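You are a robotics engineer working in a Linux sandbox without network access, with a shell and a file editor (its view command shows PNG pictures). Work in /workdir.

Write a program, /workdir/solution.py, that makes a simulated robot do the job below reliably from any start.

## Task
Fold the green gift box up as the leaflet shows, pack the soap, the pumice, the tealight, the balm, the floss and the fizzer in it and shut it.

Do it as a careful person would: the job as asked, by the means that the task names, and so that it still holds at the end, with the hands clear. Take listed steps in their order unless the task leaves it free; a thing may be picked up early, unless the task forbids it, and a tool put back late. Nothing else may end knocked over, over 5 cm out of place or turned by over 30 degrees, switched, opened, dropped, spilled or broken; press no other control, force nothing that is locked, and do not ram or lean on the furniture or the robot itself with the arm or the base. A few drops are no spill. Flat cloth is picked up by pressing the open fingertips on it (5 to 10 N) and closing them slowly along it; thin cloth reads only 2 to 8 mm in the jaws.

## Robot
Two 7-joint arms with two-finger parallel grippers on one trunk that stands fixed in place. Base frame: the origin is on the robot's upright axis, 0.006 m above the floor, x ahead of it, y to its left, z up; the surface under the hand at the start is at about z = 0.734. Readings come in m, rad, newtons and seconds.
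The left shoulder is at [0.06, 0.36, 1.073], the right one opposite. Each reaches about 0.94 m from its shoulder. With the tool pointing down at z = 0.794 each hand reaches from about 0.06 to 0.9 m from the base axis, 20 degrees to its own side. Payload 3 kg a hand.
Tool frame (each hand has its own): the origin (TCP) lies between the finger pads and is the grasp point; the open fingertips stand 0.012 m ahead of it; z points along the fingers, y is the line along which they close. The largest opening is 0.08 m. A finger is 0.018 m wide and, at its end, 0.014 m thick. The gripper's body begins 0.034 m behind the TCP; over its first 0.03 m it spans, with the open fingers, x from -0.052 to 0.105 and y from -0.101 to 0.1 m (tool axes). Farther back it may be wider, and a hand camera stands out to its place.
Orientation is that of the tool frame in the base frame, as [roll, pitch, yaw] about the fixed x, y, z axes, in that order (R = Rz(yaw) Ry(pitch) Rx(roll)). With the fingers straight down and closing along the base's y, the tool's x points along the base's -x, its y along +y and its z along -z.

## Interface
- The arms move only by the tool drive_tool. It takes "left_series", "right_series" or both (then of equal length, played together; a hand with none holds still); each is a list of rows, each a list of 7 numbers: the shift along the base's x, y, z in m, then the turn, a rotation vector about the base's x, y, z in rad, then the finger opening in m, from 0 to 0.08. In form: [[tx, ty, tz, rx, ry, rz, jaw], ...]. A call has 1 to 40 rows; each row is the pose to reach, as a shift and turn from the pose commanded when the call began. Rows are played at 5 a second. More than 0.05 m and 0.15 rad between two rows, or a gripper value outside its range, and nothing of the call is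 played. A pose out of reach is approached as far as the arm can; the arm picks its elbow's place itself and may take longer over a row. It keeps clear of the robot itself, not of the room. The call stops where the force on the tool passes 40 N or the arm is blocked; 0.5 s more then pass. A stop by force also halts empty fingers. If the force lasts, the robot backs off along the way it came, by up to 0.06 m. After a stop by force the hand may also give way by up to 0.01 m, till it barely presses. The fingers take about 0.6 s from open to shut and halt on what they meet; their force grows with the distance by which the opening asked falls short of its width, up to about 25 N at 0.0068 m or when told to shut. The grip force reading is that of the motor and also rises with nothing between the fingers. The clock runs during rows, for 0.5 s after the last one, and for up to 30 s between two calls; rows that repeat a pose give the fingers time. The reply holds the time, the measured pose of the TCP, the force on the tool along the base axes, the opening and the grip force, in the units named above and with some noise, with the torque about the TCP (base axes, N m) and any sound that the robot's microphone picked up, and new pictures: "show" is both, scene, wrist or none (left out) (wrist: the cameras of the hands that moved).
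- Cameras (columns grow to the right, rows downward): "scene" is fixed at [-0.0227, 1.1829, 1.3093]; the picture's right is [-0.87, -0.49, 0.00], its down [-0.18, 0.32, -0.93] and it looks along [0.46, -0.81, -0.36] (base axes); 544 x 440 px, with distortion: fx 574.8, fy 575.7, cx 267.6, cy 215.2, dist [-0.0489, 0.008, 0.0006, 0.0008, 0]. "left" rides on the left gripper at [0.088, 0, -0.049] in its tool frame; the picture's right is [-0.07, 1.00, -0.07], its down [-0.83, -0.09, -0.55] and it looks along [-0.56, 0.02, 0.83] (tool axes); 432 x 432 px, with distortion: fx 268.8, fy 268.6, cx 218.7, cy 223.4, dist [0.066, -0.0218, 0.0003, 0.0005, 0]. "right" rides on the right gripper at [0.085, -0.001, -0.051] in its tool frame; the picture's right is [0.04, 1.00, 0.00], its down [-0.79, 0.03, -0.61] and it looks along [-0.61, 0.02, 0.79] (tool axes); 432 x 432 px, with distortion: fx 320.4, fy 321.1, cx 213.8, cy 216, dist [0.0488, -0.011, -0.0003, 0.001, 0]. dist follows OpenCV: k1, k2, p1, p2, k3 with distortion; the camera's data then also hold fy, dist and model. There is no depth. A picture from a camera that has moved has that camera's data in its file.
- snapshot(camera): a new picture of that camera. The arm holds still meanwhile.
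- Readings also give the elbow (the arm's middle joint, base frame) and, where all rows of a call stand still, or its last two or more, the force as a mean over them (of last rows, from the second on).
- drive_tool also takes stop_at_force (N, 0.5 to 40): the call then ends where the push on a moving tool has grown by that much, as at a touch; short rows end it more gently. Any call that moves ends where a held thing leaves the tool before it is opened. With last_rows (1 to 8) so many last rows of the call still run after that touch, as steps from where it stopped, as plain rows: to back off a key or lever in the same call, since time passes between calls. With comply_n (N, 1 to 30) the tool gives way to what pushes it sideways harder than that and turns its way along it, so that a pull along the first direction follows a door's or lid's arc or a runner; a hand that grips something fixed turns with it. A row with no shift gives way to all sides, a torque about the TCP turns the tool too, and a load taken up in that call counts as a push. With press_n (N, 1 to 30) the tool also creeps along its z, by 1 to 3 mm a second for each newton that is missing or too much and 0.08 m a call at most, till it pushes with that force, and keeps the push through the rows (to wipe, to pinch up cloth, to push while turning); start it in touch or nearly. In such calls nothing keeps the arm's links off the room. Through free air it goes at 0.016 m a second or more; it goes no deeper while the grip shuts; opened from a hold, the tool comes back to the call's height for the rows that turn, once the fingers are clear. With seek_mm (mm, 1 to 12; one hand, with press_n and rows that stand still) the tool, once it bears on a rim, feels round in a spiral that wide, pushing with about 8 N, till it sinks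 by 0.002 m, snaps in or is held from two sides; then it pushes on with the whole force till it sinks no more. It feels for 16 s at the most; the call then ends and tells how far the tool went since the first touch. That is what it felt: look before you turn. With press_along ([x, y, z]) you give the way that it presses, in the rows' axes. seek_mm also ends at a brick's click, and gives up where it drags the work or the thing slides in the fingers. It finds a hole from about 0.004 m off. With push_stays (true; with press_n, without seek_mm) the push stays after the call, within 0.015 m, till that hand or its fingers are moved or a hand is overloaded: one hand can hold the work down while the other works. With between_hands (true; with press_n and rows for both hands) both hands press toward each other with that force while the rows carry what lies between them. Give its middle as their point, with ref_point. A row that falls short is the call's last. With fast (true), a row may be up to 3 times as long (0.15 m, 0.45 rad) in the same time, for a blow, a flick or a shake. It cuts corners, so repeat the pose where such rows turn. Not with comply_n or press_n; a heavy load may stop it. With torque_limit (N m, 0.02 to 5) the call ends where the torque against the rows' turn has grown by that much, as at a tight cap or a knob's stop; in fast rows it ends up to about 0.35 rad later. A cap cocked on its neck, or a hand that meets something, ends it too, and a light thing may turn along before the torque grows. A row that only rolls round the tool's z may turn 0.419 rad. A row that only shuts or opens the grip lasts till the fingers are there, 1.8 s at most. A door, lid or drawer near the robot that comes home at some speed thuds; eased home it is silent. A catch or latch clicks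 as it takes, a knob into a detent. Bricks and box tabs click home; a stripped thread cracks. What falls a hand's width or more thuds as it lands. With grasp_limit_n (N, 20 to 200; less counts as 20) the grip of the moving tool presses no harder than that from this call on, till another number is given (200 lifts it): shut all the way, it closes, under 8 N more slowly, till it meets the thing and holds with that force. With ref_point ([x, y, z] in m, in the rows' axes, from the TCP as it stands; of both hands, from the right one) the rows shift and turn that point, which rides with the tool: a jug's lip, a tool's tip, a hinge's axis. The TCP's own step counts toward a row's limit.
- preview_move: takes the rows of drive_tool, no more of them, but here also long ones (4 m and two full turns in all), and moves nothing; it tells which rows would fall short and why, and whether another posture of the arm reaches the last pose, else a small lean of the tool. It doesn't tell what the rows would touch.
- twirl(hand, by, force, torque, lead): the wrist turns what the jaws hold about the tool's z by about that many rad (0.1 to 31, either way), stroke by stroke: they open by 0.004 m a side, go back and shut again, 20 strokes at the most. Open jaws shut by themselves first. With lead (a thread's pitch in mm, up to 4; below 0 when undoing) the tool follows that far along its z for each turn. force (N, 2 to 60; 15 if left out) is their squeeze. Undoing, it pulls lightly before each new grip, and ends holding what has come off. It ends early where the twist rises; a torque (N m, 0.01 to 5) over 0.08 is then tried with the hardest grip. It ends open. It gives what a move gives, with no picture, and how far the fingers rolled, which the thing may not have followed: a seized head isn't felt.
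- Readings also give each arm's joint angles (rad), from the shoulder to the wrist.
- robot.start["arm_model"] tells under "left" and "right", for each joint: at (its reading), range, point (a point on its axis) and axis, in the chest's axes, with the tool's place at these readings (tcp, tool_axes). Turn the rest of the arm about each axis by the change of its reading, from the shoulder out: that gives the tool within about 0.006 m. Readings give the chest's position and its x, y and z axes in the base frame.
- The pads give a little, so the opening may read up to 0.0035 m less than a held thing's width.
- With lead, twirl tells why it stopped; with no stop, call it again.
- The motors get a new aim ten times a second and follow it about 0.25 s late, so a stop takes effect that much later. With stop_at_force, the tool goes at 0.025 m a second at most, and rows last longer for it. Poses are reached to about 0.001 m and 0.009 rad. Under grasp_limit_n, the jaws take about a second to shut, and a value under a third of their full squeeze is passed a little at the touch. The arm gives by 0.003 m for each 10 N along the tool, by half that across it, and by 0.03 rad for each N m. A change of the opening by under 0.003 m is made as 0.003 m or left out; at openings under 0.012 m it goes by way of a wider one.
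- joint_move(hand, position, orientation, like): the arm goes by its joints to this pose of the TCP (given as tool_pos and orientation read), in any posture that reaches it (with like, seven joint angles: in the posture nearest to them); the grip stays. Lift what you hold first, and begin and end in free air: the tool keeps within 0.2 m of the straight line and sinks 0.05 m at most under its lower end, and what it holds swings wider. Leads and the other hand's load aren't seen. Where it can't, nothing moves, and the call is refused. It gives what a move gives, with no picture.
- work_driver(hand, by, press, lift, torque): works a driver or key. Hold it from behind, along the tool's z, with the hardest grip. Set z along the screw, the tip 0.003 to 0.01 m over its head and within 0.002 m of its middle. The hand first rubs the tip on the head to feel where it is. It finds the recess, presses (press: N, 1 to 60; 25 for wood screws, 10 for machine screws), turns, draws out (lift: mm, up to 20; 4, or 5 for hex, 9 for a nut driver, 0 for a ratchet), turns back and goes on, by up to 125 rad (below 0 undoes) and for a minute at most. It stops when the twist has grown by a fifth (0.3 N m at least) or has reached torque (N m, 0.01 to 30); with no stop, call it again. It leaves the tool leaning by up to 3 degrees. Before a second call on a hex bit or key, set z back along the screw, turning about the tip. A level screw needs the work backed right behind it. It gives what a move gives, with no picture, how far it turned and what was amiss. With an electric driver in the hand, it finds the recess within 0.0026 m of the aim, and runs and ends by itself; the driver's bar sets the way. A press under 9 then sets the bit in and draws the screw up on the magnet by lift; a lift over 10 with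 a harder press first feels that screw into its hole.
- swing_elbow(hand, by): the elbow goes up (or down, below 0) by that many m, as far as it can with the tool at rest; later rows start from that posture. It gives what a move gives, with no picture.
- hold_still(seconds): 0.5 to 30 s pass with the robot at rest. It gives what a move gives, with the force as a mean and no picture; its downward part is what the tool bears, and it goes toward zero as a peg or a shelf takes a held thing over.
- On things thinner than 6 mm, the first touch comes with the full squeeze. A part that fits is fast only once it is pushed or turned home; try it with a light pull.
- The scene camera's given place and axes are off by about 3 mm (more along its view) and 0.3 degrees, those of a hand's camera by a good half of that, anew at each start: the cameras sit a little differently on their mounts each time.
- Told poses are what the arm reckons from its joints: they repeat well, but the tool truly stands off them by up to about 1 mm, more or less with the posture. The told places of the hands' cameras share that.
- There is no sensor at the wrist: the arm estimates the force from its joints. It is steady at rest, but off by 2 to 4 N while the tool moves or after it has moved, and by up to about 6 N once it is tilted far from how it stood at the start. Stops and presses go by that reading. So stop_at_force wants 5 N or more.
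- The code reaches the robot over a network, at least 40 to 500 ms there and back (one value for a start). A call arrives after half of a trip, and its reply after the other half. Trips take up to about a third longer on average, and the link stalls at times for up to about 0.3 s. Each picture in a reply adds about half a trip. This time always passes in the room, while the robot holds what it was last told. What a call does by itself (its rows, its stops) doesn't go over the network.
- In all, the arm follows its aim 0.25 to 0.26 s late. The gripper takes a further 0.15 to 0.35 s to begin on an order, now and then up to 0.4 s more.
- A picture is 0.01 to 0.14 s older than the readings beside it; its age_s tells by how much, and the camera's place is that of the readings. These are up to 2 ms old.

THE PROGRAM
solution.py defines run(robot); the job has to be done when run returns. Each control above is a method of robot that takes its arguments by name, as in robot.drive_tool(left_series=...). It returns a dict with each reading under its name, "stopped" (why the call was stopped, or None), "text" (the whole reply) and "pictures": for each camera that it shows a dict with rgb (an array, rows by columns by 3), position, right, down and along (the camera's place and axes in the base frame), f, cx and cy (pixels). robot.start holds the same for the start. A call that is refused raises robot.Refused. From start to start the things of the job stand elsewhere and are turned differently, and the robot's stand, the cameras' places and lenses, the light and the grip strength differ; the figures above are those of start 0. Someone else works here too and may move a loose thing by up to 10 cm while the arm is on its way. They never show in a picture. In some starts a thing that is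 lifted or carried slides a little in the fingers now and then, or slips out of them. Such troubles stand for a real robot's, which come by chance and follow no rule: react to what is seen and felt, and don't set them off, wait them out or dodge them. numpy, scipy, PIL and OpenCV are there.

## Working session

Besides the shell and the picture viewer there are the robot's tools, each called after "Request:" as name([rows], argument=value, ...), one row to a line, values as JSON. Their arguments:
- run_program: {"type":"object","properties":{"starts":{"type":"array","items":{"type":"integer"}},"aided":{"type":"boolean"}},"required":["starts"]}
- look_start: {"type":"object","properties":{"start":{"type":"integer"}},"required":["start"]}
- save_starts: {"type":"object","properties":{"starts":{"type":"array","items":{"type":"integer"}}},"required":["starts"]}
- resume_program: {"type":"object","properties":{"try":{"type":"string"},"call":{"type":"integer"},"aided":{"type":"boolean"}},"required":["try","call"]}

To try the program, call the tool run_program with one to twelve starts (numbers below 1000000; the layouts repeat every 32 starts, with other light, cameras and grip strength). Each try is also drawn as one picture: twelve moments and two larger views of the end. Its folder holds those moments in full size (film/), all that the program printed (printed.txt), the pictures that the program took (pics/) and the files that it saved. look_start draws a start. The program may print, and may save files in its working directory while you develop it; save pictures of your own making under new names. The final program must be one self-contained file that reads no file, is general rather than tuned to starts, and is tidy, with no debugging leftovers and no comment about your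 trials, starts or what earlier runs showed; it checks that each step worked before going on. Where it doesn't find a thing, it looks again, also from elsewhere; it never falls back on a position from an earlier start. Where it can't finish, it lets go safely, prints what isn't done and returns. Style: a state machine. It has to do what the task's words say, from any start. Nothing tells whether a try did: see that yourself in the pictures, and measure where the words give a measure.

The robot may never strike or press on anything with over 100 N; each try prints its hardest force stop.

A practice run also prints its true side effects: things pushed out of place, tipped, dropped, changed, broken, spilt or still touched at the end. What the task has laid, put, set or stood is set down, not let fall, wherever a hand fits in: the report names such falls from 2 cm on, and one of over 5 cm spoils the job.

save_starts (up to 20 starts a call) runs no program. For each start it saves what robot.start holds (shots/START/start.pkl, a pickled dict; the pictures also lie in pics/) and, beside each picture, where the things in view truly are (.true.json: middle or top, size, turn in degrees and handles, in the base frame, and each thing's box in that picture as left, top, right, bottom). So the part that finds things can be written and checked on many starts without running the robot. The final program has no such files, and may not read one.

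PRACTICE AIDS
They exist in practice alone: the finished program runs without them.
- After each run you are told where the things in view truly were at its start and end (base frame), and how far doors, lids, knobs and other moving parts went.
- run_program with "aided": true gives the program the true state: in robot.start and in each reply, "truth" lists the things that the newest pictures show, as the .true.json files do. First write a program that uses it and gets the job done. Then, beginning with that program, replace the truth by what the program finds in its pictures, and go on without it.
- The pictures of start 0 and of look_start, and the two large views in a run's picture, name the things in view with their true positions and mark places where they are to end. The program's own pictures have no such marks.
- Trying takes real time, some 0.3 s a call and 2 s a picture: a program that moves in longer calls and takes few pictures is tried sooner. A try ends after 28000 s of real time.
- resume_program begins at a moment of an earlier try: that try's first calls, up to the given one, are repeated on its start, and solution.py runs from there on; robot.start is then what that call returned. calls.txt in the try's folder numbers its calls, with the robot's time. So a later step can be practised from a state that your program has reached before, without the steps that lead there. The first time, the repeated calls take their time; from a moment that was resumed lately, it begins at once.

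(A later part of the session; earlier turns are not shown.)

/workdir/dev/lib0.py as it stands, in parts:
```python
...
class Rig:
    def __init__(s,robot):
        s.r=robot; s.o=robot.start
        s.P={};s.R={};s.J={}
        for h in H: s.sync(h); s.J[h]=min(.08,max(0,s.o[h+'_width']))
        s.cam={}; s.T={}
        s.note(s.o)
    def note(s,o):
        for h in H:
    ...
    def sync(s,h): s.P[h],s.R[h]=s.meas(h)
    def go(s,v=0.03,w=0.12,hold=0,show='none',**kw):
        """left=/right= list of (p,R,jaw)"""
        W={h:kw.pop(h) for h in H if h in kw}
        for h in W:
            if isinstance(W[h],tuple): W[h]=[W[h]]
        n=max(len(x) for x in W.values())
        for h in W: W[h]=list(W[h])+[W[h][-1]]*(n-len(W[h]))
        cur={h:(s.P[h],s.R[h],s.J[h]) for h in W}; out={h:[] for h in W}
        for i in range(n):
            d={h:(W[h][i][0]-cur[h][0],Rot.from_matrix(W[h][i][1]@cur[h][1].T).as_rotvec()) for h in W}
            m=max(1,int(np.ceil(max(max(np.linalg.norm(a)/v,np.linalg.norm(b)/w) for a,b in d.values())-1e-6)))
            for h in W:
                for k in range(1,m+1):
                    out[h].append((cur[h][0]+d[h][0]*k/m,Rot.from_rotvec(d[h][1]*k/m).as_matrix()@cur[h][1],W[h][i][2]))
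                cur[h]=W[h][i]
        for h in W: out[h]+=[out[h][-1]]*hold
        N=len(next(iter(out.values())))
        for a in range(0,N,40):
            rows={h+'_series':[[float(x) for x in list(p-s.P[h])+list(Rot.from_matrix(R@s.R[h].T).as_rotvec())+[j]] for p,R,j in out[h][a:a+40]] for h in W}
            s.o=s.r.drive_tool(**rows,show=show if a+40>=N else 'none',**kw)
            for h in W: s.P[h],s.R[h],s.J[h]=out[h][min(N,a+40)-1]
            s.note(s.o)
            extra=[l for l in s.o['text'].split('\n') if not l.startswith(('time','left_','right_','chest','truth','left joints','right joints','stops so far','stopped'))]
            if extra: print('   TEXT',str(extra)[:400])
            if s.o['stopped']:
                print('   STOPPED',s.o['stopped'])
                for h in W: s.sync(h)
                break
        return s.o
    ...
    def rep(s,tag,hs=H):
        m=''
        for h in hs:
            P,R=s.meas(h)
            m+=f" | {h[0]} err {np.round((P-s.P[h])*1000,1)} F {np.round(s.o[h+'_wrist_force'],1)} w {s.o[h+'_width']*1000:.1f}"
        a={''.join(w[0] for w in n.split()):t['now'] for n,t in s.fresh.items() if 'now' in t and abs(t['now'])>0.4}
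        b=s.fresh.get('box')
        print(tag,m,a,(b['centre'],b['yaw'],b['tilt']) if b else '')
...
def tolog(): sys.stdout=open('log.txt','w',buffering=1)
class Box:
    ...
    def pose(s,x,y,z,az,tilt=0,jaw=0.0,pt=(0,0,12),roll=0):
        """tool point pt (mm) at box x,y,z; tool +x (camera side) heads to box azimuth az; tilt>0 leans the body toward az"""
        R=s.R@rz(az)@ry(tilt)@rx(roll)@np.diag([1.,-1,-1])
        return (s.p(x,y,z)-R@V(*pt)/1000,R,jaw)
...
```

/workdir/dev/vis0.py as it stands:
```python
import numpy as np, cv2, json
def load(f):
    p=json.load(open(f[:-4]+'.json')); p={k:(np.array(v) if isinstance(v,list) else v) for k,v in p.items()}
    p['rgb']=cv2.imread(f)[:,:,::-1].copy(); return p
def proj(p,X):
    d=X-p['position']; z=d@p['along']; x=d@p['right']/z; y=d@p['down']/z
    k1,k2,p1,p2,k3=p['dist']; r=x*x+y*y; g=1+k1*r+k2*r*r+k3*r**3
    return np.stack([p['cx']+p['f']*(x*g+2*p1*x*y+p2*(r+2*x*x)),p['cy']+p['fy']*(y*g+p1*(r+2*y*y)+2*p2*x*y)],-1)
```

```bash
cd /workdir/runs; d=$(ls -d */ | tail -1); echo $d; cat $d/log.txt; cp $d/film.png /tmp/m.png
```

```text
013_start2/
drag  | l err [-0.2  0.2  0.1] F [-1.7 -0.6 -0.5] w 0.0 | r err [1.  0.2 2.9] F [ 3.5 -0.9  7.4] w 69.7 {} ([0.433, -0.046, 0.744], -92.0, 0)
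up  | l err [-0.   0.2  0. ] F [-1.2 -0.5  0.1] w 0.0 | r err [ 0.3 -1.1  0.2] F [ 0.8 -0.7 -0.7] w 70.0 {} ([0.433, -0.046, 0.744], -92.0, 0)
   STOPPED stopped in row 8 (left hand): the force on the tool passed its limit at 78 N (the readings are from after the stop); the commanded pose is now the measured one
   STOPPED stopped in row 4 (left hand): the force on the tool passed its limit at 51 N (the readings are from after the stop); the commanded pose is now the measured one
   STOPPED stopped in row 6 (left hand): the force on the tool passed its limit at 47 N (the readings are from after the stop); the commanded pose is now the measured one
a20  | l err [0. 0. 0.] F [-1.7  0.   0. ] w 0.0 | r err [ 0.8 -0.6  7.8] F [-0.1 -1.1  3.1] w 30.0 {} ([0.433, -0.046, 0.744], -92.0, 0)
   STOPPED stopped in row 3 (left hand): the force on the tool passed its limit at 40 N (the readings are from after the stop); the commanded pose is now the measured one
  rel  | l err [0. 0. 0.] F [-0.1  2.2  1. ] w 0.0 {} ([0.433, -0.046, 0.744], -92.0, 0)
   STOPPED stopped in row 4 (left hand): the force on the tool passed its limit at 56 N (the readings are from after the stop); the commanded pose is now the measured one
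   STOPPED stopped in row 5 (left hand): the force on the tool passed its limit at 45 N (the readings are from after the stop); the commanded pose is now the measured one
a40  | l err [0. 0. 0.] F [-3.7  1.4  2.1] w 0.0 | r err [ 0.8 -0.9  8.1] F [0.4 0.1 0.6] w 30.0 {} ([0.434, -0.046, 0.744], -92.0, 0)
   STOPPED stopped in row 5 (left hand): the force on the tool passed its limit at 40 N (the readings are from after the stop); the commanded pose is now the measured one
  rel  | l err [0. 0. 0.] F [-3.7  2.4  0.3] w 0.0 {} ([0.434, -0.045, 0.744], -92.0, 0)
   STOPPED stopped in row 4 (left hand): the force on the tool passed its limit at 54 N (the readings are from after the stop); the commanded pose is now the measured one
a60  | l err [ 0.2 -0.5  0.2] F [-1.7  0.2 -1.3] w 0.0 | r err [ 0.8 -0.6  7.8] F [-0.6 -2.5  0.4] w 30.0 {} ([0.434, -0.045, 0.744], -92.0, 0)
   STOPPED stopped in row 6 (left hand): the force on the tool passed its limit at 40 N (the readings are from after the stop); the commanded pose is now the measured one
  rel  | l err [0. 0. 0.] F [-2.4 -0.6 -1.3] w 0.0 {} ([0.434, -0.045, 0.744], -92.0, 0)
   STOPPED stopped in row 4 (left hand): the force on the tool passed its limit at 58 N (the readings are from after the stop); the commanded pose is now the measured one
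a90  | l err [ 0.  -0.4 -1.5] F [-1.2 -0.9 -0.7] w 0.0 | r err [ 0.8 -0.6  7.8] F [-0.3 -0.8  0.3] w 30.0 {} ([0.435, -0.045, 0.744], -92.0, 0)
  rel  | l err [ 0.6 -6.3  4.2] F [ -1.9 -15.6  13.1] w 0.0 {} ([0.435, -0.045, 0.744], -92.0, 0)
   STOPPED stopped in row 3 (left hand): the force on the tool passed its limit at 57 N (the readings are from after the stop); the commanded pose is now the measured one
   STOPPED stopped in row 6 (left hand): the force on the tool passed its limit at 40 N (the readings are from after the stop); the commanded pose is now the measured one
a105  | l err [0. 0. 0.] F [-3.2  1.9  0.4] w 0.0 | r err [ 0.8 -0.6  7.9] F [ 1.2 -2.3  1.1] w 30.0 {} ([0.435, -0.045, 0.744], -92.0, 0)
  rel  | l err [ 0.5 -0.3  0.1] F [-2.4 -0.8 -0.2] w 0.0 {} ([0.435, -0.045, 0.744], -92.0, 0)
   STOPPED stopped in row 3 (left hand): the force on the tool passed its limit at 40 N (the readings are from after the stop); the commanded pose is now the measured one
   STOPPED stopped in row 7 (left hand): the force on the tool passed its limit at 40 N (the readings are from after the stop); the commanded pose is now the measured one
a120  | l err [0. 0. 0.] F [-3.7  1.5  0. ] w 0.0 | r err [ 0.7 -0.7  8.1] F [ 1.7 -0.7  0.1] w 30.0 {} ([0.435, -0.045, 0.744], -92.0, 0)
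  rel  | l err [0.1 0.1 0.4] F [-2.5 -1.6 -1.3] w 0.0 {} ([0.436, -0.045, 0.744], -92.0, 0)
   STOPPED stopped in row 3 (left hand): the force on the tool passed its limit at 40 N (the readings are from after the stop); the commanded pose is now the measured one
   STOPPED stopped in row 7 (left hand): the force on the tool passed its limit at 42 N (the readings are from after the stop); the commanded pose is now the measured one
a135  | l err [0. 0. 0.] F [-2.3  0.1 -1.2] w 0.0 | r err [ 0.9 -0.7  7.9] F [0.3 0.3 0.8] w 30.0 {} ([0.436, -0.045, 0.744], -92.0, 0)
  rel  | l err [ 0.2 -0.  -0.2] F [-1.8 -0.1 -1.8] w 0.0 {} ([0.436, -0.044, 0.744], -92.0, 0)
wait  | l err [ 0.2 -0.   0.5] F [-3.9 -1.3  1.1] w 0.0 | r err [ 0.8 -0.6  7.8] F [0.9 1.3 0.2] w 30.0 {} ([0.436, -0.044, 0.744], -92.0, 0)
wait  | l err [ 0.2 -0.   0.5] F [-4.  -1.1  1.1] w 0.0 | r err [ 0.8 -0.6  7.8] F [0.8 1.5 0.1] w 30.0 {} ([0.436, -0.044, 0.744], -92.0, 0)
```

```bash
cd /workdir; sed -i "s/                for h in W: s.sync(h)\n                break/XX/" dev/lib0.py; python3 - <<'E'
s=open('/workdir/dev/lib0.py').read()
s=s.replace("""                for h in W: s.sync(h)
                break""","""                for h in H: s.sync(h)
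                if 'stop_at_force' not in kw:
                    s.r.snapshot(camera='scene'); raise RuntimeError('stop')
                break""")
open('/workdir/dev/lib0.py','w').write(s)
E
cat > solution.py <<'E'
import sys; sys.path.insert(0,'/workdir/dev')
from lib0 import *
def run(robot):
    tolog()
    g=Rig(robot); t=g.T['box']; B=Box(t['centre'],t['yaw'],t['foot_top_z'][0]+0.0003)
    def Hd(x,y,z,a=0): return B.pose(x,y,z,a,0,jaw=0.07)
    g.go(left=B.pose(-250,-100,150,180),right=Hd(0,40,100))
    for z,v,d,a in ((-3,0.01,40,0),(1.5,0.01,40,0),(0,0.004,40,0),(-3,0.004,0,10),(-3,0.004,0,-10),(-7,0.01,None,0),(-3,0.01,None,0)):
        if d is None: d=(B.c[0]-0.392)*1000
        g.go(right=Hd(0,40,10)); g.go(right=Hd(0,40,z),v=0.005)
        g.go(right=Hd(0,40-d,z,a),v=v,w=0.04,hold=1); g.rep(f'drag {z} {v} {d} {a}',['right'])
        g.go(right=Hd(0,40-d,40,a),show='both'); g.rep('  up',[])
        t=g.T['box']; B=Box(t['centre'],t['yaw'],B.c[2])
    def Hd(x,y,z): return B.pose(x,y,z,0,12,pt=(8.7,0,12),jaw=0.03)
    def L(d,h,s=9): return B.pose(-91.5-d,-42,h,180,30,pt=(-8.7,0,12-s))
    def A(a): return L(37*np.cos(np.radians(a))+1.5*np.sin(np.radians(a)),37*np.sin(np.radians(a)))
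    g.go(right=[Hd(30,30,30),Hd(30,30,10)],left=[L(60,60),L(55,40)])
    g.go(right=Hd(30,30,-5),left=L(55,0),v=0.005)
    cur=0
    for top in (20,40,60,90,105,120,135):
        g.go(left=[L(50,37*np.sin(np.radians(cur))),A(cur)],v=0.008)
        g.go(left=[A(a) for a in np.linspace(cur,top,8)[1:]],v=0.004,hold=3,show='both'); g.rep(f'a{top}')
        g.go(left=[A(a) for a in np.linspace(top,max(0,top-70),5)[1:]]+[L(52,37*np.sin(np.radians(max(0,top-70))))],v=0.008,hold=3,show='both'); g.rep('  rel',['left'])
        cur=max(0,g.T['left side']['now']-5)
    g.go(left=[L(55,20)],v=0.005,hold=35,show='both'); g.rep('wait')
    robot.hold_still(seconds=30)
    g.go(left=[L(55,20)],show='both'); g.rep('wait')
E
```

```text
(no output)
```

Request:
run_program(starts=[2], aided=true)

```text
start 2: the program ran to its end; ended at 145 s after 55 calls; force stops 0; side effects: gift is still touched; picture: runs/014_start2/film.png
truly, at the start (base frame, m): green gift box middle [0.565, -0.05, 0.744], turned -91.0 degrees; soap middle [0.594, -0.245, 0.751], turned -68.0 degrees; green gift box inside top [0.567, -0.05, 0.745], turned -91.0 degrees; pumice middle [0.498, -0.224, 0.752], turned -56.0 degrees; tealight middle [0.531, -0.448, 0.751], turned 33.0 degrees; balm middle [0.578, 0.2, 0.752], turned -120.0 degrees; floss middle [0.712, 0.224, 0.751], turned -158.0 degrees; fizzer middle [0.531, 0.302, 0.752], turned -125.0 degrees; green gift box right front ear middle [0.479, -0.159, 0.744], turned to 0.0 degrees (shut 90.0, open 0.0); green gift box right side middle [0.563, -0.161, 0.744], turned to 0.0 degrees (shut 90.0, open 0.0); green gift box front wall middle [0.482, -0.049, 0.744], turned to -0.0 degrees (shut 90.0, open 0.0); green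 gift box wall top middle [0.459, -0.048, 0.744], turned to -0.0 degrees (shut 90.0, open 0.0); green gift box inner wall middle [0.437, -0.048, 0.744], turned to 0.0 degrees (shut 90.0, open 0.0); green gift box right back ear middle [0.645, -0.162, 0.744], turned to 0.0 degrees (shut 90.0, open 0.0); green gift box left front ear middle [0.482, 0.062, 0.744], turned to 0.0 degrees (shut 90.0, open 0.0); green gift box left side middle [0.567, 0.061, 0.744], turned to 0.0 degrees (shut 90.0, open 0.0)
truly, at the end (base frame, m): green gift box middle [0.402, -0.041, 0.744], turned -90.0 degrees; soap middle [0.594, -0.245, 0.751], turned -68.0 degrees; green gift box inside top [0.404, -0.041, 0.745], turned -90.0 degrees; balm middle [0.578, 0.2, 0.752], turned -120.0 degrees; floss middle [0.712, 0.224, 0.751], turned -158.0 degrees; fizzer middle [0.531, 0.302, 0.752], turned -125.0 degrees; green gift box back wall middle [0.485, -0.042, 0.744], turned to 0.0 degrees (shut 90.0, open 0.0); green gift box left front ear middle [0.319, 0.058, 0.762], turned to -7.2 degrees (shut 90.0, open 0.0); green gift box left side middle [0.403, 0.054, 0.762], turned to 77.9 degrees (shut 90.0, open 0.0); green gift box right side middle [0.401, -0.152, 0.744], turned to 0.0 degrees (shut 90.0, open 0.0); green gift box right back ear middle [0.484, -0.152, 0.744], turned to 0.1 degrees (shut 90.0, open 0.0); green gift box front wall middle [0.319, -0.041, 0.744], turned to -0.0 degrees (shut 90.0, open 0.0); green gift box left back ear middle [0.485, 0.056, 0.762], turned to -7.2 degrees (shut 90.0, open 0.0); green gift box lid middle [0.563, -0.043, 0.744], turned to -0.0 degrees (shut 90.0, open 0.0); green gift box wall top middle [0.297, -0.041, 0.744], turned to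 -0.0 degrees (shut 90.0, open 0.0); green gift box right lid wing middle [0.565, -0.144, 0.744], turned to 0.0 degrees (shut 90.0, open 0.0)
truly, parts that move: green gift box right front ear turns from 90 (shut) to 0 (open) degrees: 0 at the start, 0 to 0 on the way, 0 at the end; green gift box right side turns from 90 (shut) to 0 (open) degrees: 0 at the start, 0 to 0 on the way, 0 at the end; green gift box front wall turns from 90 (shut) to 0 (open) degrees: -0 at the start, -0 to -0 on the way, -0 at the end; green gift box wall top turns from 90 (shut) to 0 (open) degrees: -0 at the start, -0 to -0 on the way, -0 at the end; green gift box inner wall turns from 90 (shut) to 0 (open) degrees: 0 at the start, 0 to 0 on the way, -0 at the end; green gift box right back ear turns from 90 (shut) to 0 (open) degrees: 0 at the start, 0 to 0.1 on the way, 0.1 at the end; green gift box left front ear turns from 90 (shut) to 0 (open) degrees: 0 at the start, -21.3 to 0 on the way, -7.2 at the end; green gift box left side turns from 90 (shut) to 0 (open) degrees: 0 at the start, 0 to 144.1 on the way, 77.9 at the end
```

```bash
cd /workdir/runs; d=$(ls -d */ | tail -1); echo $d; cat $d/log.txt; cp $d/film.png /tmp/m.png
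```

```text
014_start2/
drag -3 0.01 40 0  | r err [3.3 0.2 6. ] F [ 3.9 -1.5 10.7] w 69.7 {} ([0.535, -0.049, 0.744], -91.0, 0)
  up  {} ([0.535, -0.049, 0.744], -91.0, 0)
drag 1.5 0.01 40 0  | r err [ 0.1 -0.4  1.5] F [ 0.7 -1.8  4.4] w 70.0 {} ([0.521, -0.048, 0.744], -91.0, 0)
  up  {} ([0.521, -0.048, 0.744], -91.0, 0)
drag 0 0.004 40 0  | r err [1.7 0.3 2.8] F [ 1.  -0.8  5.8] w 69.9 {} ([0.497, -0.047, 0.744], -91.0, 0)
  up  {} ([0.497, -0.047, 0.744], -91.0, 0)
drag -3 0.004 0 10  | r err [1.  2.2 5.9] F [-3.5  0.1 12.8] w 70.0 {} ([0.498, -0.048, 0.744], -90.0, 0)
  up  {} ([0.498, -0.049, 0.744], -90.0, 0)
drag -3 0.004 0 -10  | r err [ 1.7 -0.5  5.9] F [ 1.1 -3.6 12.4] w 70.0 {} ([0.499, -0.047, 0.744], -91.0, 0)
  up  {} ([0.499, -0.047, 0.744], -91.0, 0)
drag -7 0.01 106.99999999999999 0  | r err [5.7 1.8 9.8] F [ 8.7 -3.5 19.8] w 69.3 {} ([0.417, -0.043, 0.744], -91.0, 0)
  up  {} ([0.415, -0.043, 0.744], -91.0, 0)
drag -3 0.01 22.999999999999964 0  | r err [3.3 0.5 6. ] F [ 5.6 -1.9 13.5] w 69.4 {} ([0.401, -0.042, 0.744], -91.0, 0)
  up  {} ([0.4, -0.042, 0.744], -91.0, 0)
a20  | l err [-0.2  0.7 -0.7] F [-1.4  2.2 -5.1] w 0.0 | r err [0.7 0.2 7.7] F [-5.4 -3.1 20.3] w 30.1 {'ls': 17.4} ([0.401, -0.042, 0.744], -91.0, 0)
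  rel  | l err [-0.3 -0.3 -0.5] F [-4.2 -0.5 -1.6] w 0.0 {'ls': 4.6} ([0.401, -0.042, 0.744], -91.0, 0)
a40  | l err [ 0.   1.3 -0. ] F [-4.4  5.2 -1.7] w 0.0 | r err [0.9 0.3 7.7] F [-4.4 -2.9 19.9] w 30.1 {'ls': 36.9} ([0.401, -0.042, 0.744], -91.0, 0)
  rel  | l err [-0.6  0.4  0.2] F [-3.  -0.6  0. ] w 0.0 {'ls': 15.9} ([0.401, -0.042, 0.744], -91.0, 0)
a60  | l err [-0.   1.6  0.1] F [-3.2  6.  -1.3] w 0.0 | r err [1.3 0.3 7.7] F [-3.4 -2.5 19.6] w 30.1 {'ls': 56.4} ([0.401, -0.042, 0.744], -90.0, 0)
  rel  | l err [-0.2 -0.1  0.2] F [-2.7 -1.1 -1.9] w 0.0 {'ls': 26.8} ([0.401, -0.042, 0.744], -90.0, 0)
a90  | l err [0.2 1.3 0.5] F [-1.3  4.  -1.5] w 0.0 | r err [1.8 0.4 7.6] F [-2.5 -2.3 19.1] w 30.1 {'ls': 94.6} ([0.402, -0.042, 0.744], -90.0, 0)
  rel  | l err [-0.1  0.1  0.3] F [-1.7 -0.3 -1.4] w 0.0 {'ls': 48.1} ([0.402, -0.042, 0.744], -90.0, 0)
a105  | l err [0.8 0.8 0.6] F [-0.1  4.9 -0.9] w 0.0 | r err [2.  0.4 7.6] F [-2.2 -2.2 18.9] w 30.1 {'ls': 114.9} ([0.402, -0.042, 0.744], -90.0, 0)
  rel  | l err [-0.2 -0.6  0. ] F [-2.5 -0.1 -0.5] w 0.0 {'ls': 59.0} ([0.402, -0.042, 0.744], -90.0, 0)
a120  | l err [0.  0.9 0.3] F [-4.5  4.2 -0.1] w 0.0 | r err [2.1 0.5 7.6] F [-1.7 -2.  19. ] w 30.1 {'ls': 133.6} ([0.402, -0.042, 0.744], -90.0, 0)
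  rel  | l err [-0.6 -0.4  0.4] F [-2.5 -1.7 -1.1] w 0.0 {'ls': 69.5} ([0.402, -0.042, 0.744], -90.0, 0)
a135  | l err [0.2 4.2 2. ] F [-6.3 12.9  5.8] w 0.0 | r err [ 2.4 -0.2  7.7] F [-1.  -3.4 18.9] w 30.1 {'lfe': -21.3, 'ls': 144.1, 'lbe': -21.3} ([0.402, -0.042, 0.744], -90.0, 0)
  rel  | l err [-0.3 -0.1  0.1] F [-1.9 -2.  -0.9] w 0.0 {'lfe': -7.2, 'ls': 77.9, 'lbe': -7.2} ([0.402, -0.042, 0.744], -90.0, 0)
wait  | l err [-0.  -0.   0.7] F [-2.5  0.9  0.8] w 0.0 | r err [2.4 0.1 7.7] F [-1.2 -2.1 18.6] w 30.1 {'lfe': -7.2, 'ls': 77.9, 'lbe': -7.2} ([0.402, -0.042, 0.744], -90.0, 0)
wait  | l err [-0.  -0.   0.7] F [-2.6  0.7  0.7] w 0.0 | r err [2.5 0.6 7.7] F [-0.9 -0.7 18.4] w 30.0 {'lfe': -7.2, 'ls': 77.9, 'lbe': -7.2} ([0.402, -0.041, 0.744], -90.0, 0)
```

```bash
cd /workdir
cat > dev/geo.py <<'E'
import numpy as np, itertools
def hull(levels):
    return np.array([[x,y,z] for z,x0,x1,y0,y1 in levels for x in (x0,x1) for y in (y0,y1)],float)
def cyl(r,z0,z1,cx=0,cy=0): return np.array([[cx+r*np.cos(a),cy+r*np.sin(a),z] for a in np.arange(12)*np.pi/6 for z in (z0,z1)])
def hand_parts(jaw,cam=(85,-1,-51),along=(-0.61,0,0.79)):
    j=jaw/2; P={}
    for n,s in (('f+',1),('f-',-1)):
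        P[n]=hull([(12,-8.7,8.7,s*j,s*(j+13.5)),(-24,-10.5,10.5,s*j,s*(j+26)),(-34,-10.5,10.5,s*j,s*(j+26))])
    P['body']=hull([(-34,-17,17,-92,92),(-44,-21,21,-101,101),(-85,-31,31,-101,101),(-108,-31,31,-101,101)])
    P['black']=hull([(-45,-52,-30,-22,22),(-85,-52,-30,-22,22)])
    a=np.array(along);a=a/np.linalg.norm(a);u=np.array([0,1.,0]);v=np.cross(a,u)
    P['cam']=np.array([np.array(cam)+a*k+u*i+v*m for k in (-1,-25) for i in (-13,13) for m in (-13,13)])
    P['wrist']=cyl(46,-100,-290)
    return P
E
cat > /tmp/a.py <<'E'
import sys; sys.path.insert(0,'/workdir/dev')
from vis0 import *; from lib0 import *; from geo import *
out=[]
def draw(o,c,hs,S,crop=None):
    p=o['pictures'][c]; im=cv2.resize(p['rgb'],None,fx=S,fy=S,interpolation=cv2.INTER_CUBIC)
    for h in hs:
        P=np.array(o[h+'_tool_pos']); R=Rot.from_euler('xyz',o[h+'_orientation']).as_matrix()
        kw={}
        if h in o['pictures']: q=o['pictures'][h]; kw=dict(cam=R.T@(q['position']-P)*1000,along=R.T@q['along'])
        for n,X in hand_parts(o[h+'_width']*1000,**kw).items():
            uv=(proj(p,P+X@R.T/1000)+.5)*S-.5
            cv2.polylines(im,[cv2.convexHull(uv.astype(np.int32))],True,(255,0,0),1)
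    return im
for f in ['f0_0.0','f-90_0.03']:
    out.append(draw(pickle.load(open(f'runs/004_start0/{f}.pkl','rb')),'left',['right'],1.8)[:770,:770])
out.append(draw(pickle.load(open('shots/30/start.pkl','rb')),'scene',['right'],3)[:770,:770])
out.append(draw(pickle.load(open('shots/1/start.pkl','rb')),'scene',['right'],3.5)[:770,600:1370])
cv2.imwrite('/tmp/m.png',np.vstack([np.hstack(out[:2]),np.hstack(out[2:])])[:,:,::-1])
E
python3 /tmp/a.py
```

```text
(no output)
```

View /tmp/m.png

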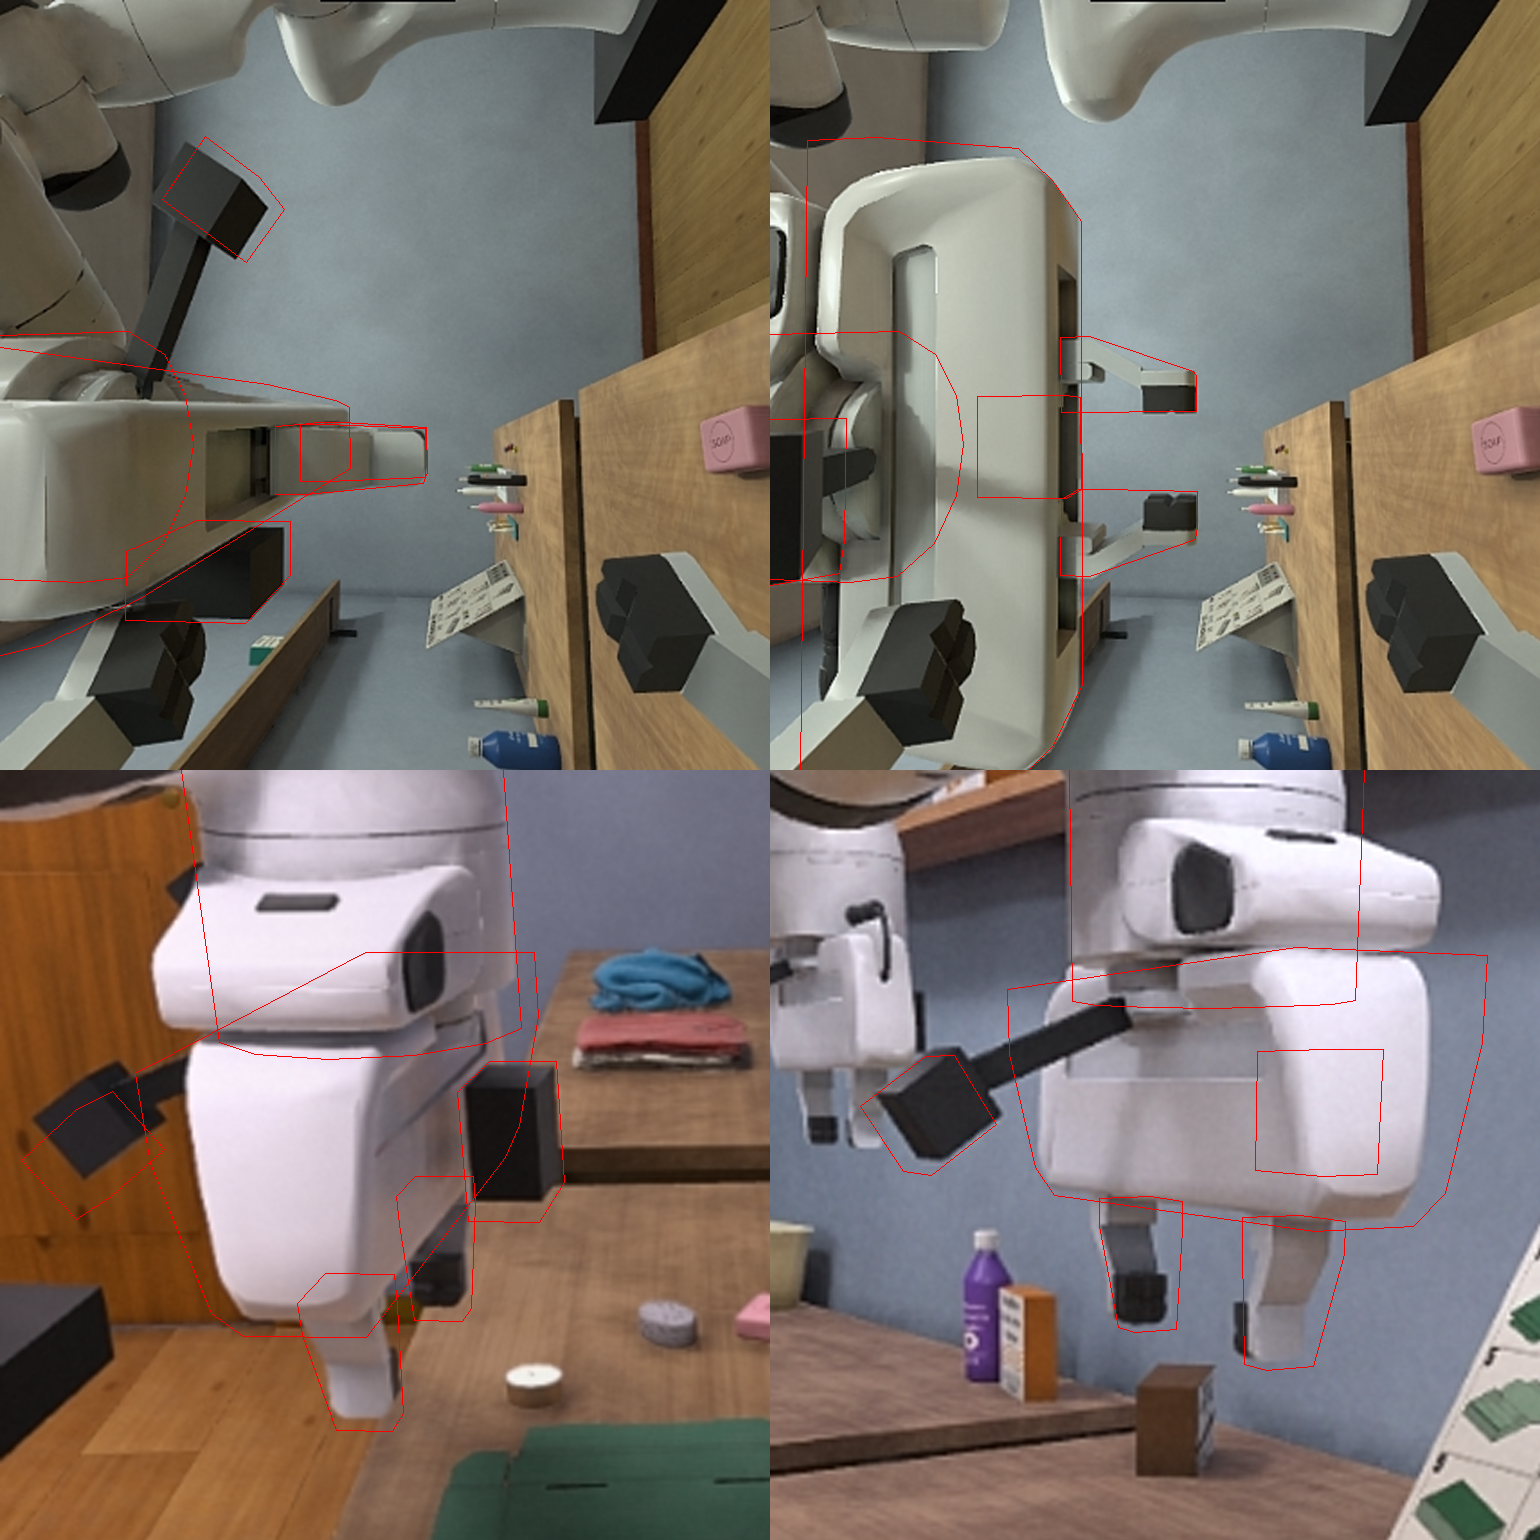

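```bash
cd /workdir; ls; cat dev/lib0.py; cat solution.py; cat dev/geo.py; cat dev/vis0.py
```

```text
dev
pics
runs
shots
solution.py
start0
import numpy as np, pickle
from scipy.spatial.transform import Rotation as Rot
np.set_printoptions(precision=4,suppress=True,linewidth=200)
H=('left','right')
DOWN=np.diag([-1.,1.,-1.])
def rx(d): return Rot.from_euler('x',d,degrees=True).as_matrix()
def ry(d): return Rot.from_euler('y',d,degrees=True).as_matrix()
def rz(d): return Rot.from_euler('z',d,degrees=True).as_matrix()
def V(*a): return np.array(a,float)
class Rig:
    def __init__(s,robot):
        s.r=robot; s.o=robot.start
        s.P={};s.R={};s.J={}
        for h in H: s.sync(h); s.J[h]=min(.08,max(0,s.o[h+'_width']))
        s.cam={}; s.T={}
        s.note(s.o)
    def note(s,o):
        for h in H:
            p=(o.get('pictures') or {}).get(h)
            if p is not None and h+'_tool_pos' in o:
                P,R=s.meas(h,o)
                s.cam[h]=(R.T@(p['position']-P),R.T@np.c_[p['right'],p['down'],p['along']])
        s.fresh={}
        for t in o.get('truth') or []:
            n=t['name'].replace('green gift box ','').replace('green gift ','')
            s.T[n]=t; s.fresh[n]=t
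    def meas(s,h,o=None):
        o=o or s.o
        return np.array(o[h+'_tool_pos']),Rot.from_euler('xyz',o[h+'_orientation']).as_matrix()
    def sync(s,h): s.P[h],s.R[h]=s.meas(h)
    def go(s,v=0.03,w=0.12,hold=0,show='none',**kw):
        """left=/right= list of (p,R,jaw)"""
        W={h:kw.pop(h) for h in H if h in kw}
        for h in W:
            if isinstance(W[h],tuple): W[h]=[W[h]]
        n=max(len(x) for x in W.values())
        for h in W: W[h]=list(W[h])+[W[h][-1]]*(n-len(W[h]))
        cur={h:(s.P[h],s.R[h],s.J[h]) for h in W}; out={h:[] for h in W}
        for i in range(n):
            d={h:(W[h][i][0]-cur[h][0],Rot.from_matrix(W[h][i][1]@cur[h][1].T).as_rotvec()) for h in W}
            m=max(1,int(np.ceil(max(max(np.linalg.norm(a)/v,np.linalg.norm(b)/w) for a,b in d.values())-1e-6)))
            for h in W:
                for k in range(1,m+1):
                    out[h].append((cur[h][0]+d[h][0]*k/m,Rot.from_rotvec(d[h][1]*k/m).as_matrix()@cur[h][1],W[h][i][2]))
                cur[h]=W[h][i]
        for h in W: out[h]+=[out[h][-1]]*hold
        N=len(next(iter(out.values())))
        for a in range(0,N,40):
            rows={h+'_series':[[float(x) for x in list(p-s.P[h])+list(Rot.from_matrix(R@s.R[h].T).as_rotvec())+[j]] for p,R,j in out[h][a:a+40]] for h in W}
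            s.o=s.r.drive_tool(**rows,show=show if a+40>=N else 'none',**kw)
            for h in W: s.P[h],s.R[h],s.J[h]=out[h][min(N,a+40)-1]
            s.note(s.o)
            extra=[l for l in s.o['text'].split('\n') if not l.startswith(('time','left_','right_','chest','truth','left joints','right joints','stops so far','stopped'))]
            if extra: print('   TEXT',str(extra)[:400])
            if s.o['stopped']:
                print('   STOPPED',s.o['stopped'])
                for h in H: s.sync(h)
                if 'stop_at_force' not in kw:
                    s.r.snapshot(camera='scene'); raise RuntimeError('stop')
                break
        return s.o
    def lookpose(s,h,c,t,down=(1,0,0),jaw=0.08):
        c=np.array(c,float);a=np.array(t)-c;a/=np.linalg.norm(a);r=np.cross(down,a);r/=np.linalg.norm(r);d=np.cross(a,r)
        Rt=Rot.from_matrix(np.c_[r,d,a]@s.cam[h][1].T).as_matrix()
        return (c-Rt@s.cam[h][0],Rt,jaw)
    def rep(s,tag,hs=H):
        m=''
        for h in hs:
            P,R=s.meas(h)
            m+=f" | {h[0]} err {np.round((P-s.P[h])*1000,1)} F {np.round(s.o[h+'_wrist_force'],1)} w {s.o[h+'_width']*1000:.1f}"
        a={''.join(w[0] for w in n.split()):t['now'] for n,t in s.fresh.items() if 'now' in t and abs(t['now'])>0.4}
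        b=s.fresh.get('box')
        print(tag,m,a,(b['centre'],b['yaw'],b['tilt']) if b else '')
import sys
def tolog(): sys.stdout=open('log.txt','w',buffering=1)
class Box:
    def __init__(s,c,yaw,z): s.c=V(c[0],c[1],z); s.yaw=yaw; s.R=rz(yaw)
    def p(s,x,y,z): return s.c+s.R@V(x,y,z)/1000
    def pose(s,x,y,z,az,tilt=0,jaw=0.0,pt=(0,0,12),roll=0):
        """tool point pt (mm) at box x,y,z; tool +x (camera side) heads to box azimuth az; tilt>0 leans the body toward az"""
        R=s.R@rz(az)@ry(tilt)@rx(roll)@np.diag([1.,-1,-1])
        return (s.p(x,y,z)-R@V(*pt)/1000,R,jaw)
def touch(g,h,pose):
    p,R,j=pose
    g.go(**{h:[(p+V(0,0,0.01),R,j)]}); g.go(**{h:[(p-V(0,0,0.003),R,j)]},v=0.005,hold=1)
    return g.meas(h)[0][2]-p[2]
import sys; sys.path.insert(0,'/workdir/dev')
from lib0 import *
def run(robot):
    tolog()
    g=Rig(robot); t=g.T['box']; B=Box(t['centre'],t['yaw'],t['foot_top_z'][0]+0.0003)
    def Hd(x,y,z,a=0): return B.pose(x,y,z,a,0,jaw=0.07)
    g.go(left=B.pose(-250,-100,150,180),right=Hd(0,40,100))
    for z,v,d,a in ((-3,0.01,40,0),(1.5,0.01,40,0),(0,0.004,40,0),(-3,0.004,0,10),(-3,0.004,0,-10),(-7,0.01,None,0),(-3,0.01,None,0)):
        if d is None: d=(B.c[0]-0.392)*1000
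        g.go(right=Hd(0,40,10)); g.go(right=Hd(0,40,z),v=0.005)
        g.go(right=Hd(0,40-d,z,a),v=v,w=0.04,hold=1); g.rep(f'drag {z} {v} {d} {a}',['right'])
        g.go(right=Hd(0,40-d,40,a),show='both'); g.rep('  up',[])
        t=g.T['box']; B=Box(t['centre'],t['yaw'],B.c[2])
    def Hd(x,y,z): return B.pose(x,y,z,0,12,pt=(8.7,0,12),jaw=0.03)
    def L(d,h,s=9): return B.pose(-91.5-d,-42,h,180,30,pt=(-8.7,0,12-s))
    def A(a): return L(37*np.cos(np.radians(a))+1.5*np.sin(np.radians(a)),37*np.sin(np.radians(a)))
    g.go(right=[Hd(30,30,30),Hd(30,30,10)],left=[L(60,60),L(55,40)])
    g.go(right=Hd(30,30,-5),left=L(55,0),v=0.005)
    cur=0
    for top in (20,40,60,90,105,120,135):
        g.go(left=[L(50,37*np.sin(np.radians(cur))),A(cur)],v=0.008)
        g.go(left=[A(a) for a in np.linspace(cur,top,8)[1:]],v=0.004,hold=3,show='both'); g.rep(f'a{top}')
        g.go(left=[A(a) for a in np.linspace(top,max(0,top-70),5)[1:]]+[L(52,37*np.sin(np.radians(max(0,top-70))))],v=0.008,hold=3,show='both'); g.rep('  rel',['left'])
        cur=max(0,g.T['left side']['now']-5)
    g.go(left=[L(55,20)],v=0.005,hold=35,show='both'); g.rep('wait')
    robot.hold_still(seconds=30)
    g.go(left=[L(55,20)],show='both'); g.rep('wait')
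import numpy as np, itertools
def hull(levels):
    return np.array([[x,y,z] for z,x0,x1,y0,y1 in levels for x in (x0,x1) for y in (y0,y1)],float)
def cyl(r,z0,z1,cx=0,cy=0): return np.array([[cx+r*np.cos(a),cy+r*np.sin(a),z] for a in np.arange(12)*np.pi/6 for z in (z0,z1)])
def hand_parts(jaw,cam=(85,-1,-51),along=(-0.61,0,0.79)):
    j=jaw/2; P={}
    for n,s in (('f+',1),('f-',-1)):
        P[n]=hull([(12,-8.7,8.7,s*j,s*(j+13.5)),(-24,-10.5,10.5,s*j,s*(j+26)),(-34,-10.5,10.5,s*j,s*(j+26))])
    P['body']=hull([(-34,-17,17,-92,92),(-44,-21,21,-101,101),(-85,-31,31,-101,101),(-108,-31,31,-101,101)])
    P['black']=hull([(-45,-52,-30,-22,22),(-85,-52,-30,-22,22)])
    a=np.array(along);a=a/np.linalg.norm(a);u=np.array([0,1.,0]);v=np.cross(a,u)
    P['cam']=np.array([np.array(cam)+a*k+u*i+v*m for k in (-1,-25) for i in (-13,13) for m in (-13,13)])
    P['wrist']=cyl(46,-100,-290)
    return P
import numpy as np, cv2, json
def load(f):
    p=json.load(open(f[:-4]+'.json')); p={k:(np.array(v) if isinstance(v,list) else v) for k,v in p.items()}
    p['rgb']=cv2.imread(f)[:,:,::-1].copy(); return p
def proj(p,X):
    d=X-p['position']; z=d@p['along']; x=d@p['right']/z; y=d@p['down']/z
    k1,k2,p1,p2,k3=p['dist']; r=x*x+y*y; g=1+k1*r+k2*r*r+k3*r**3
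    return np.stack([p['cx']+p['f']*(x*g+2*p1*x*y+p2*(r+2*x*x)),p['cy']+p['fy']*(y*g+p1*(r+2*y*y)+2*p2*x*y)],-1)
```

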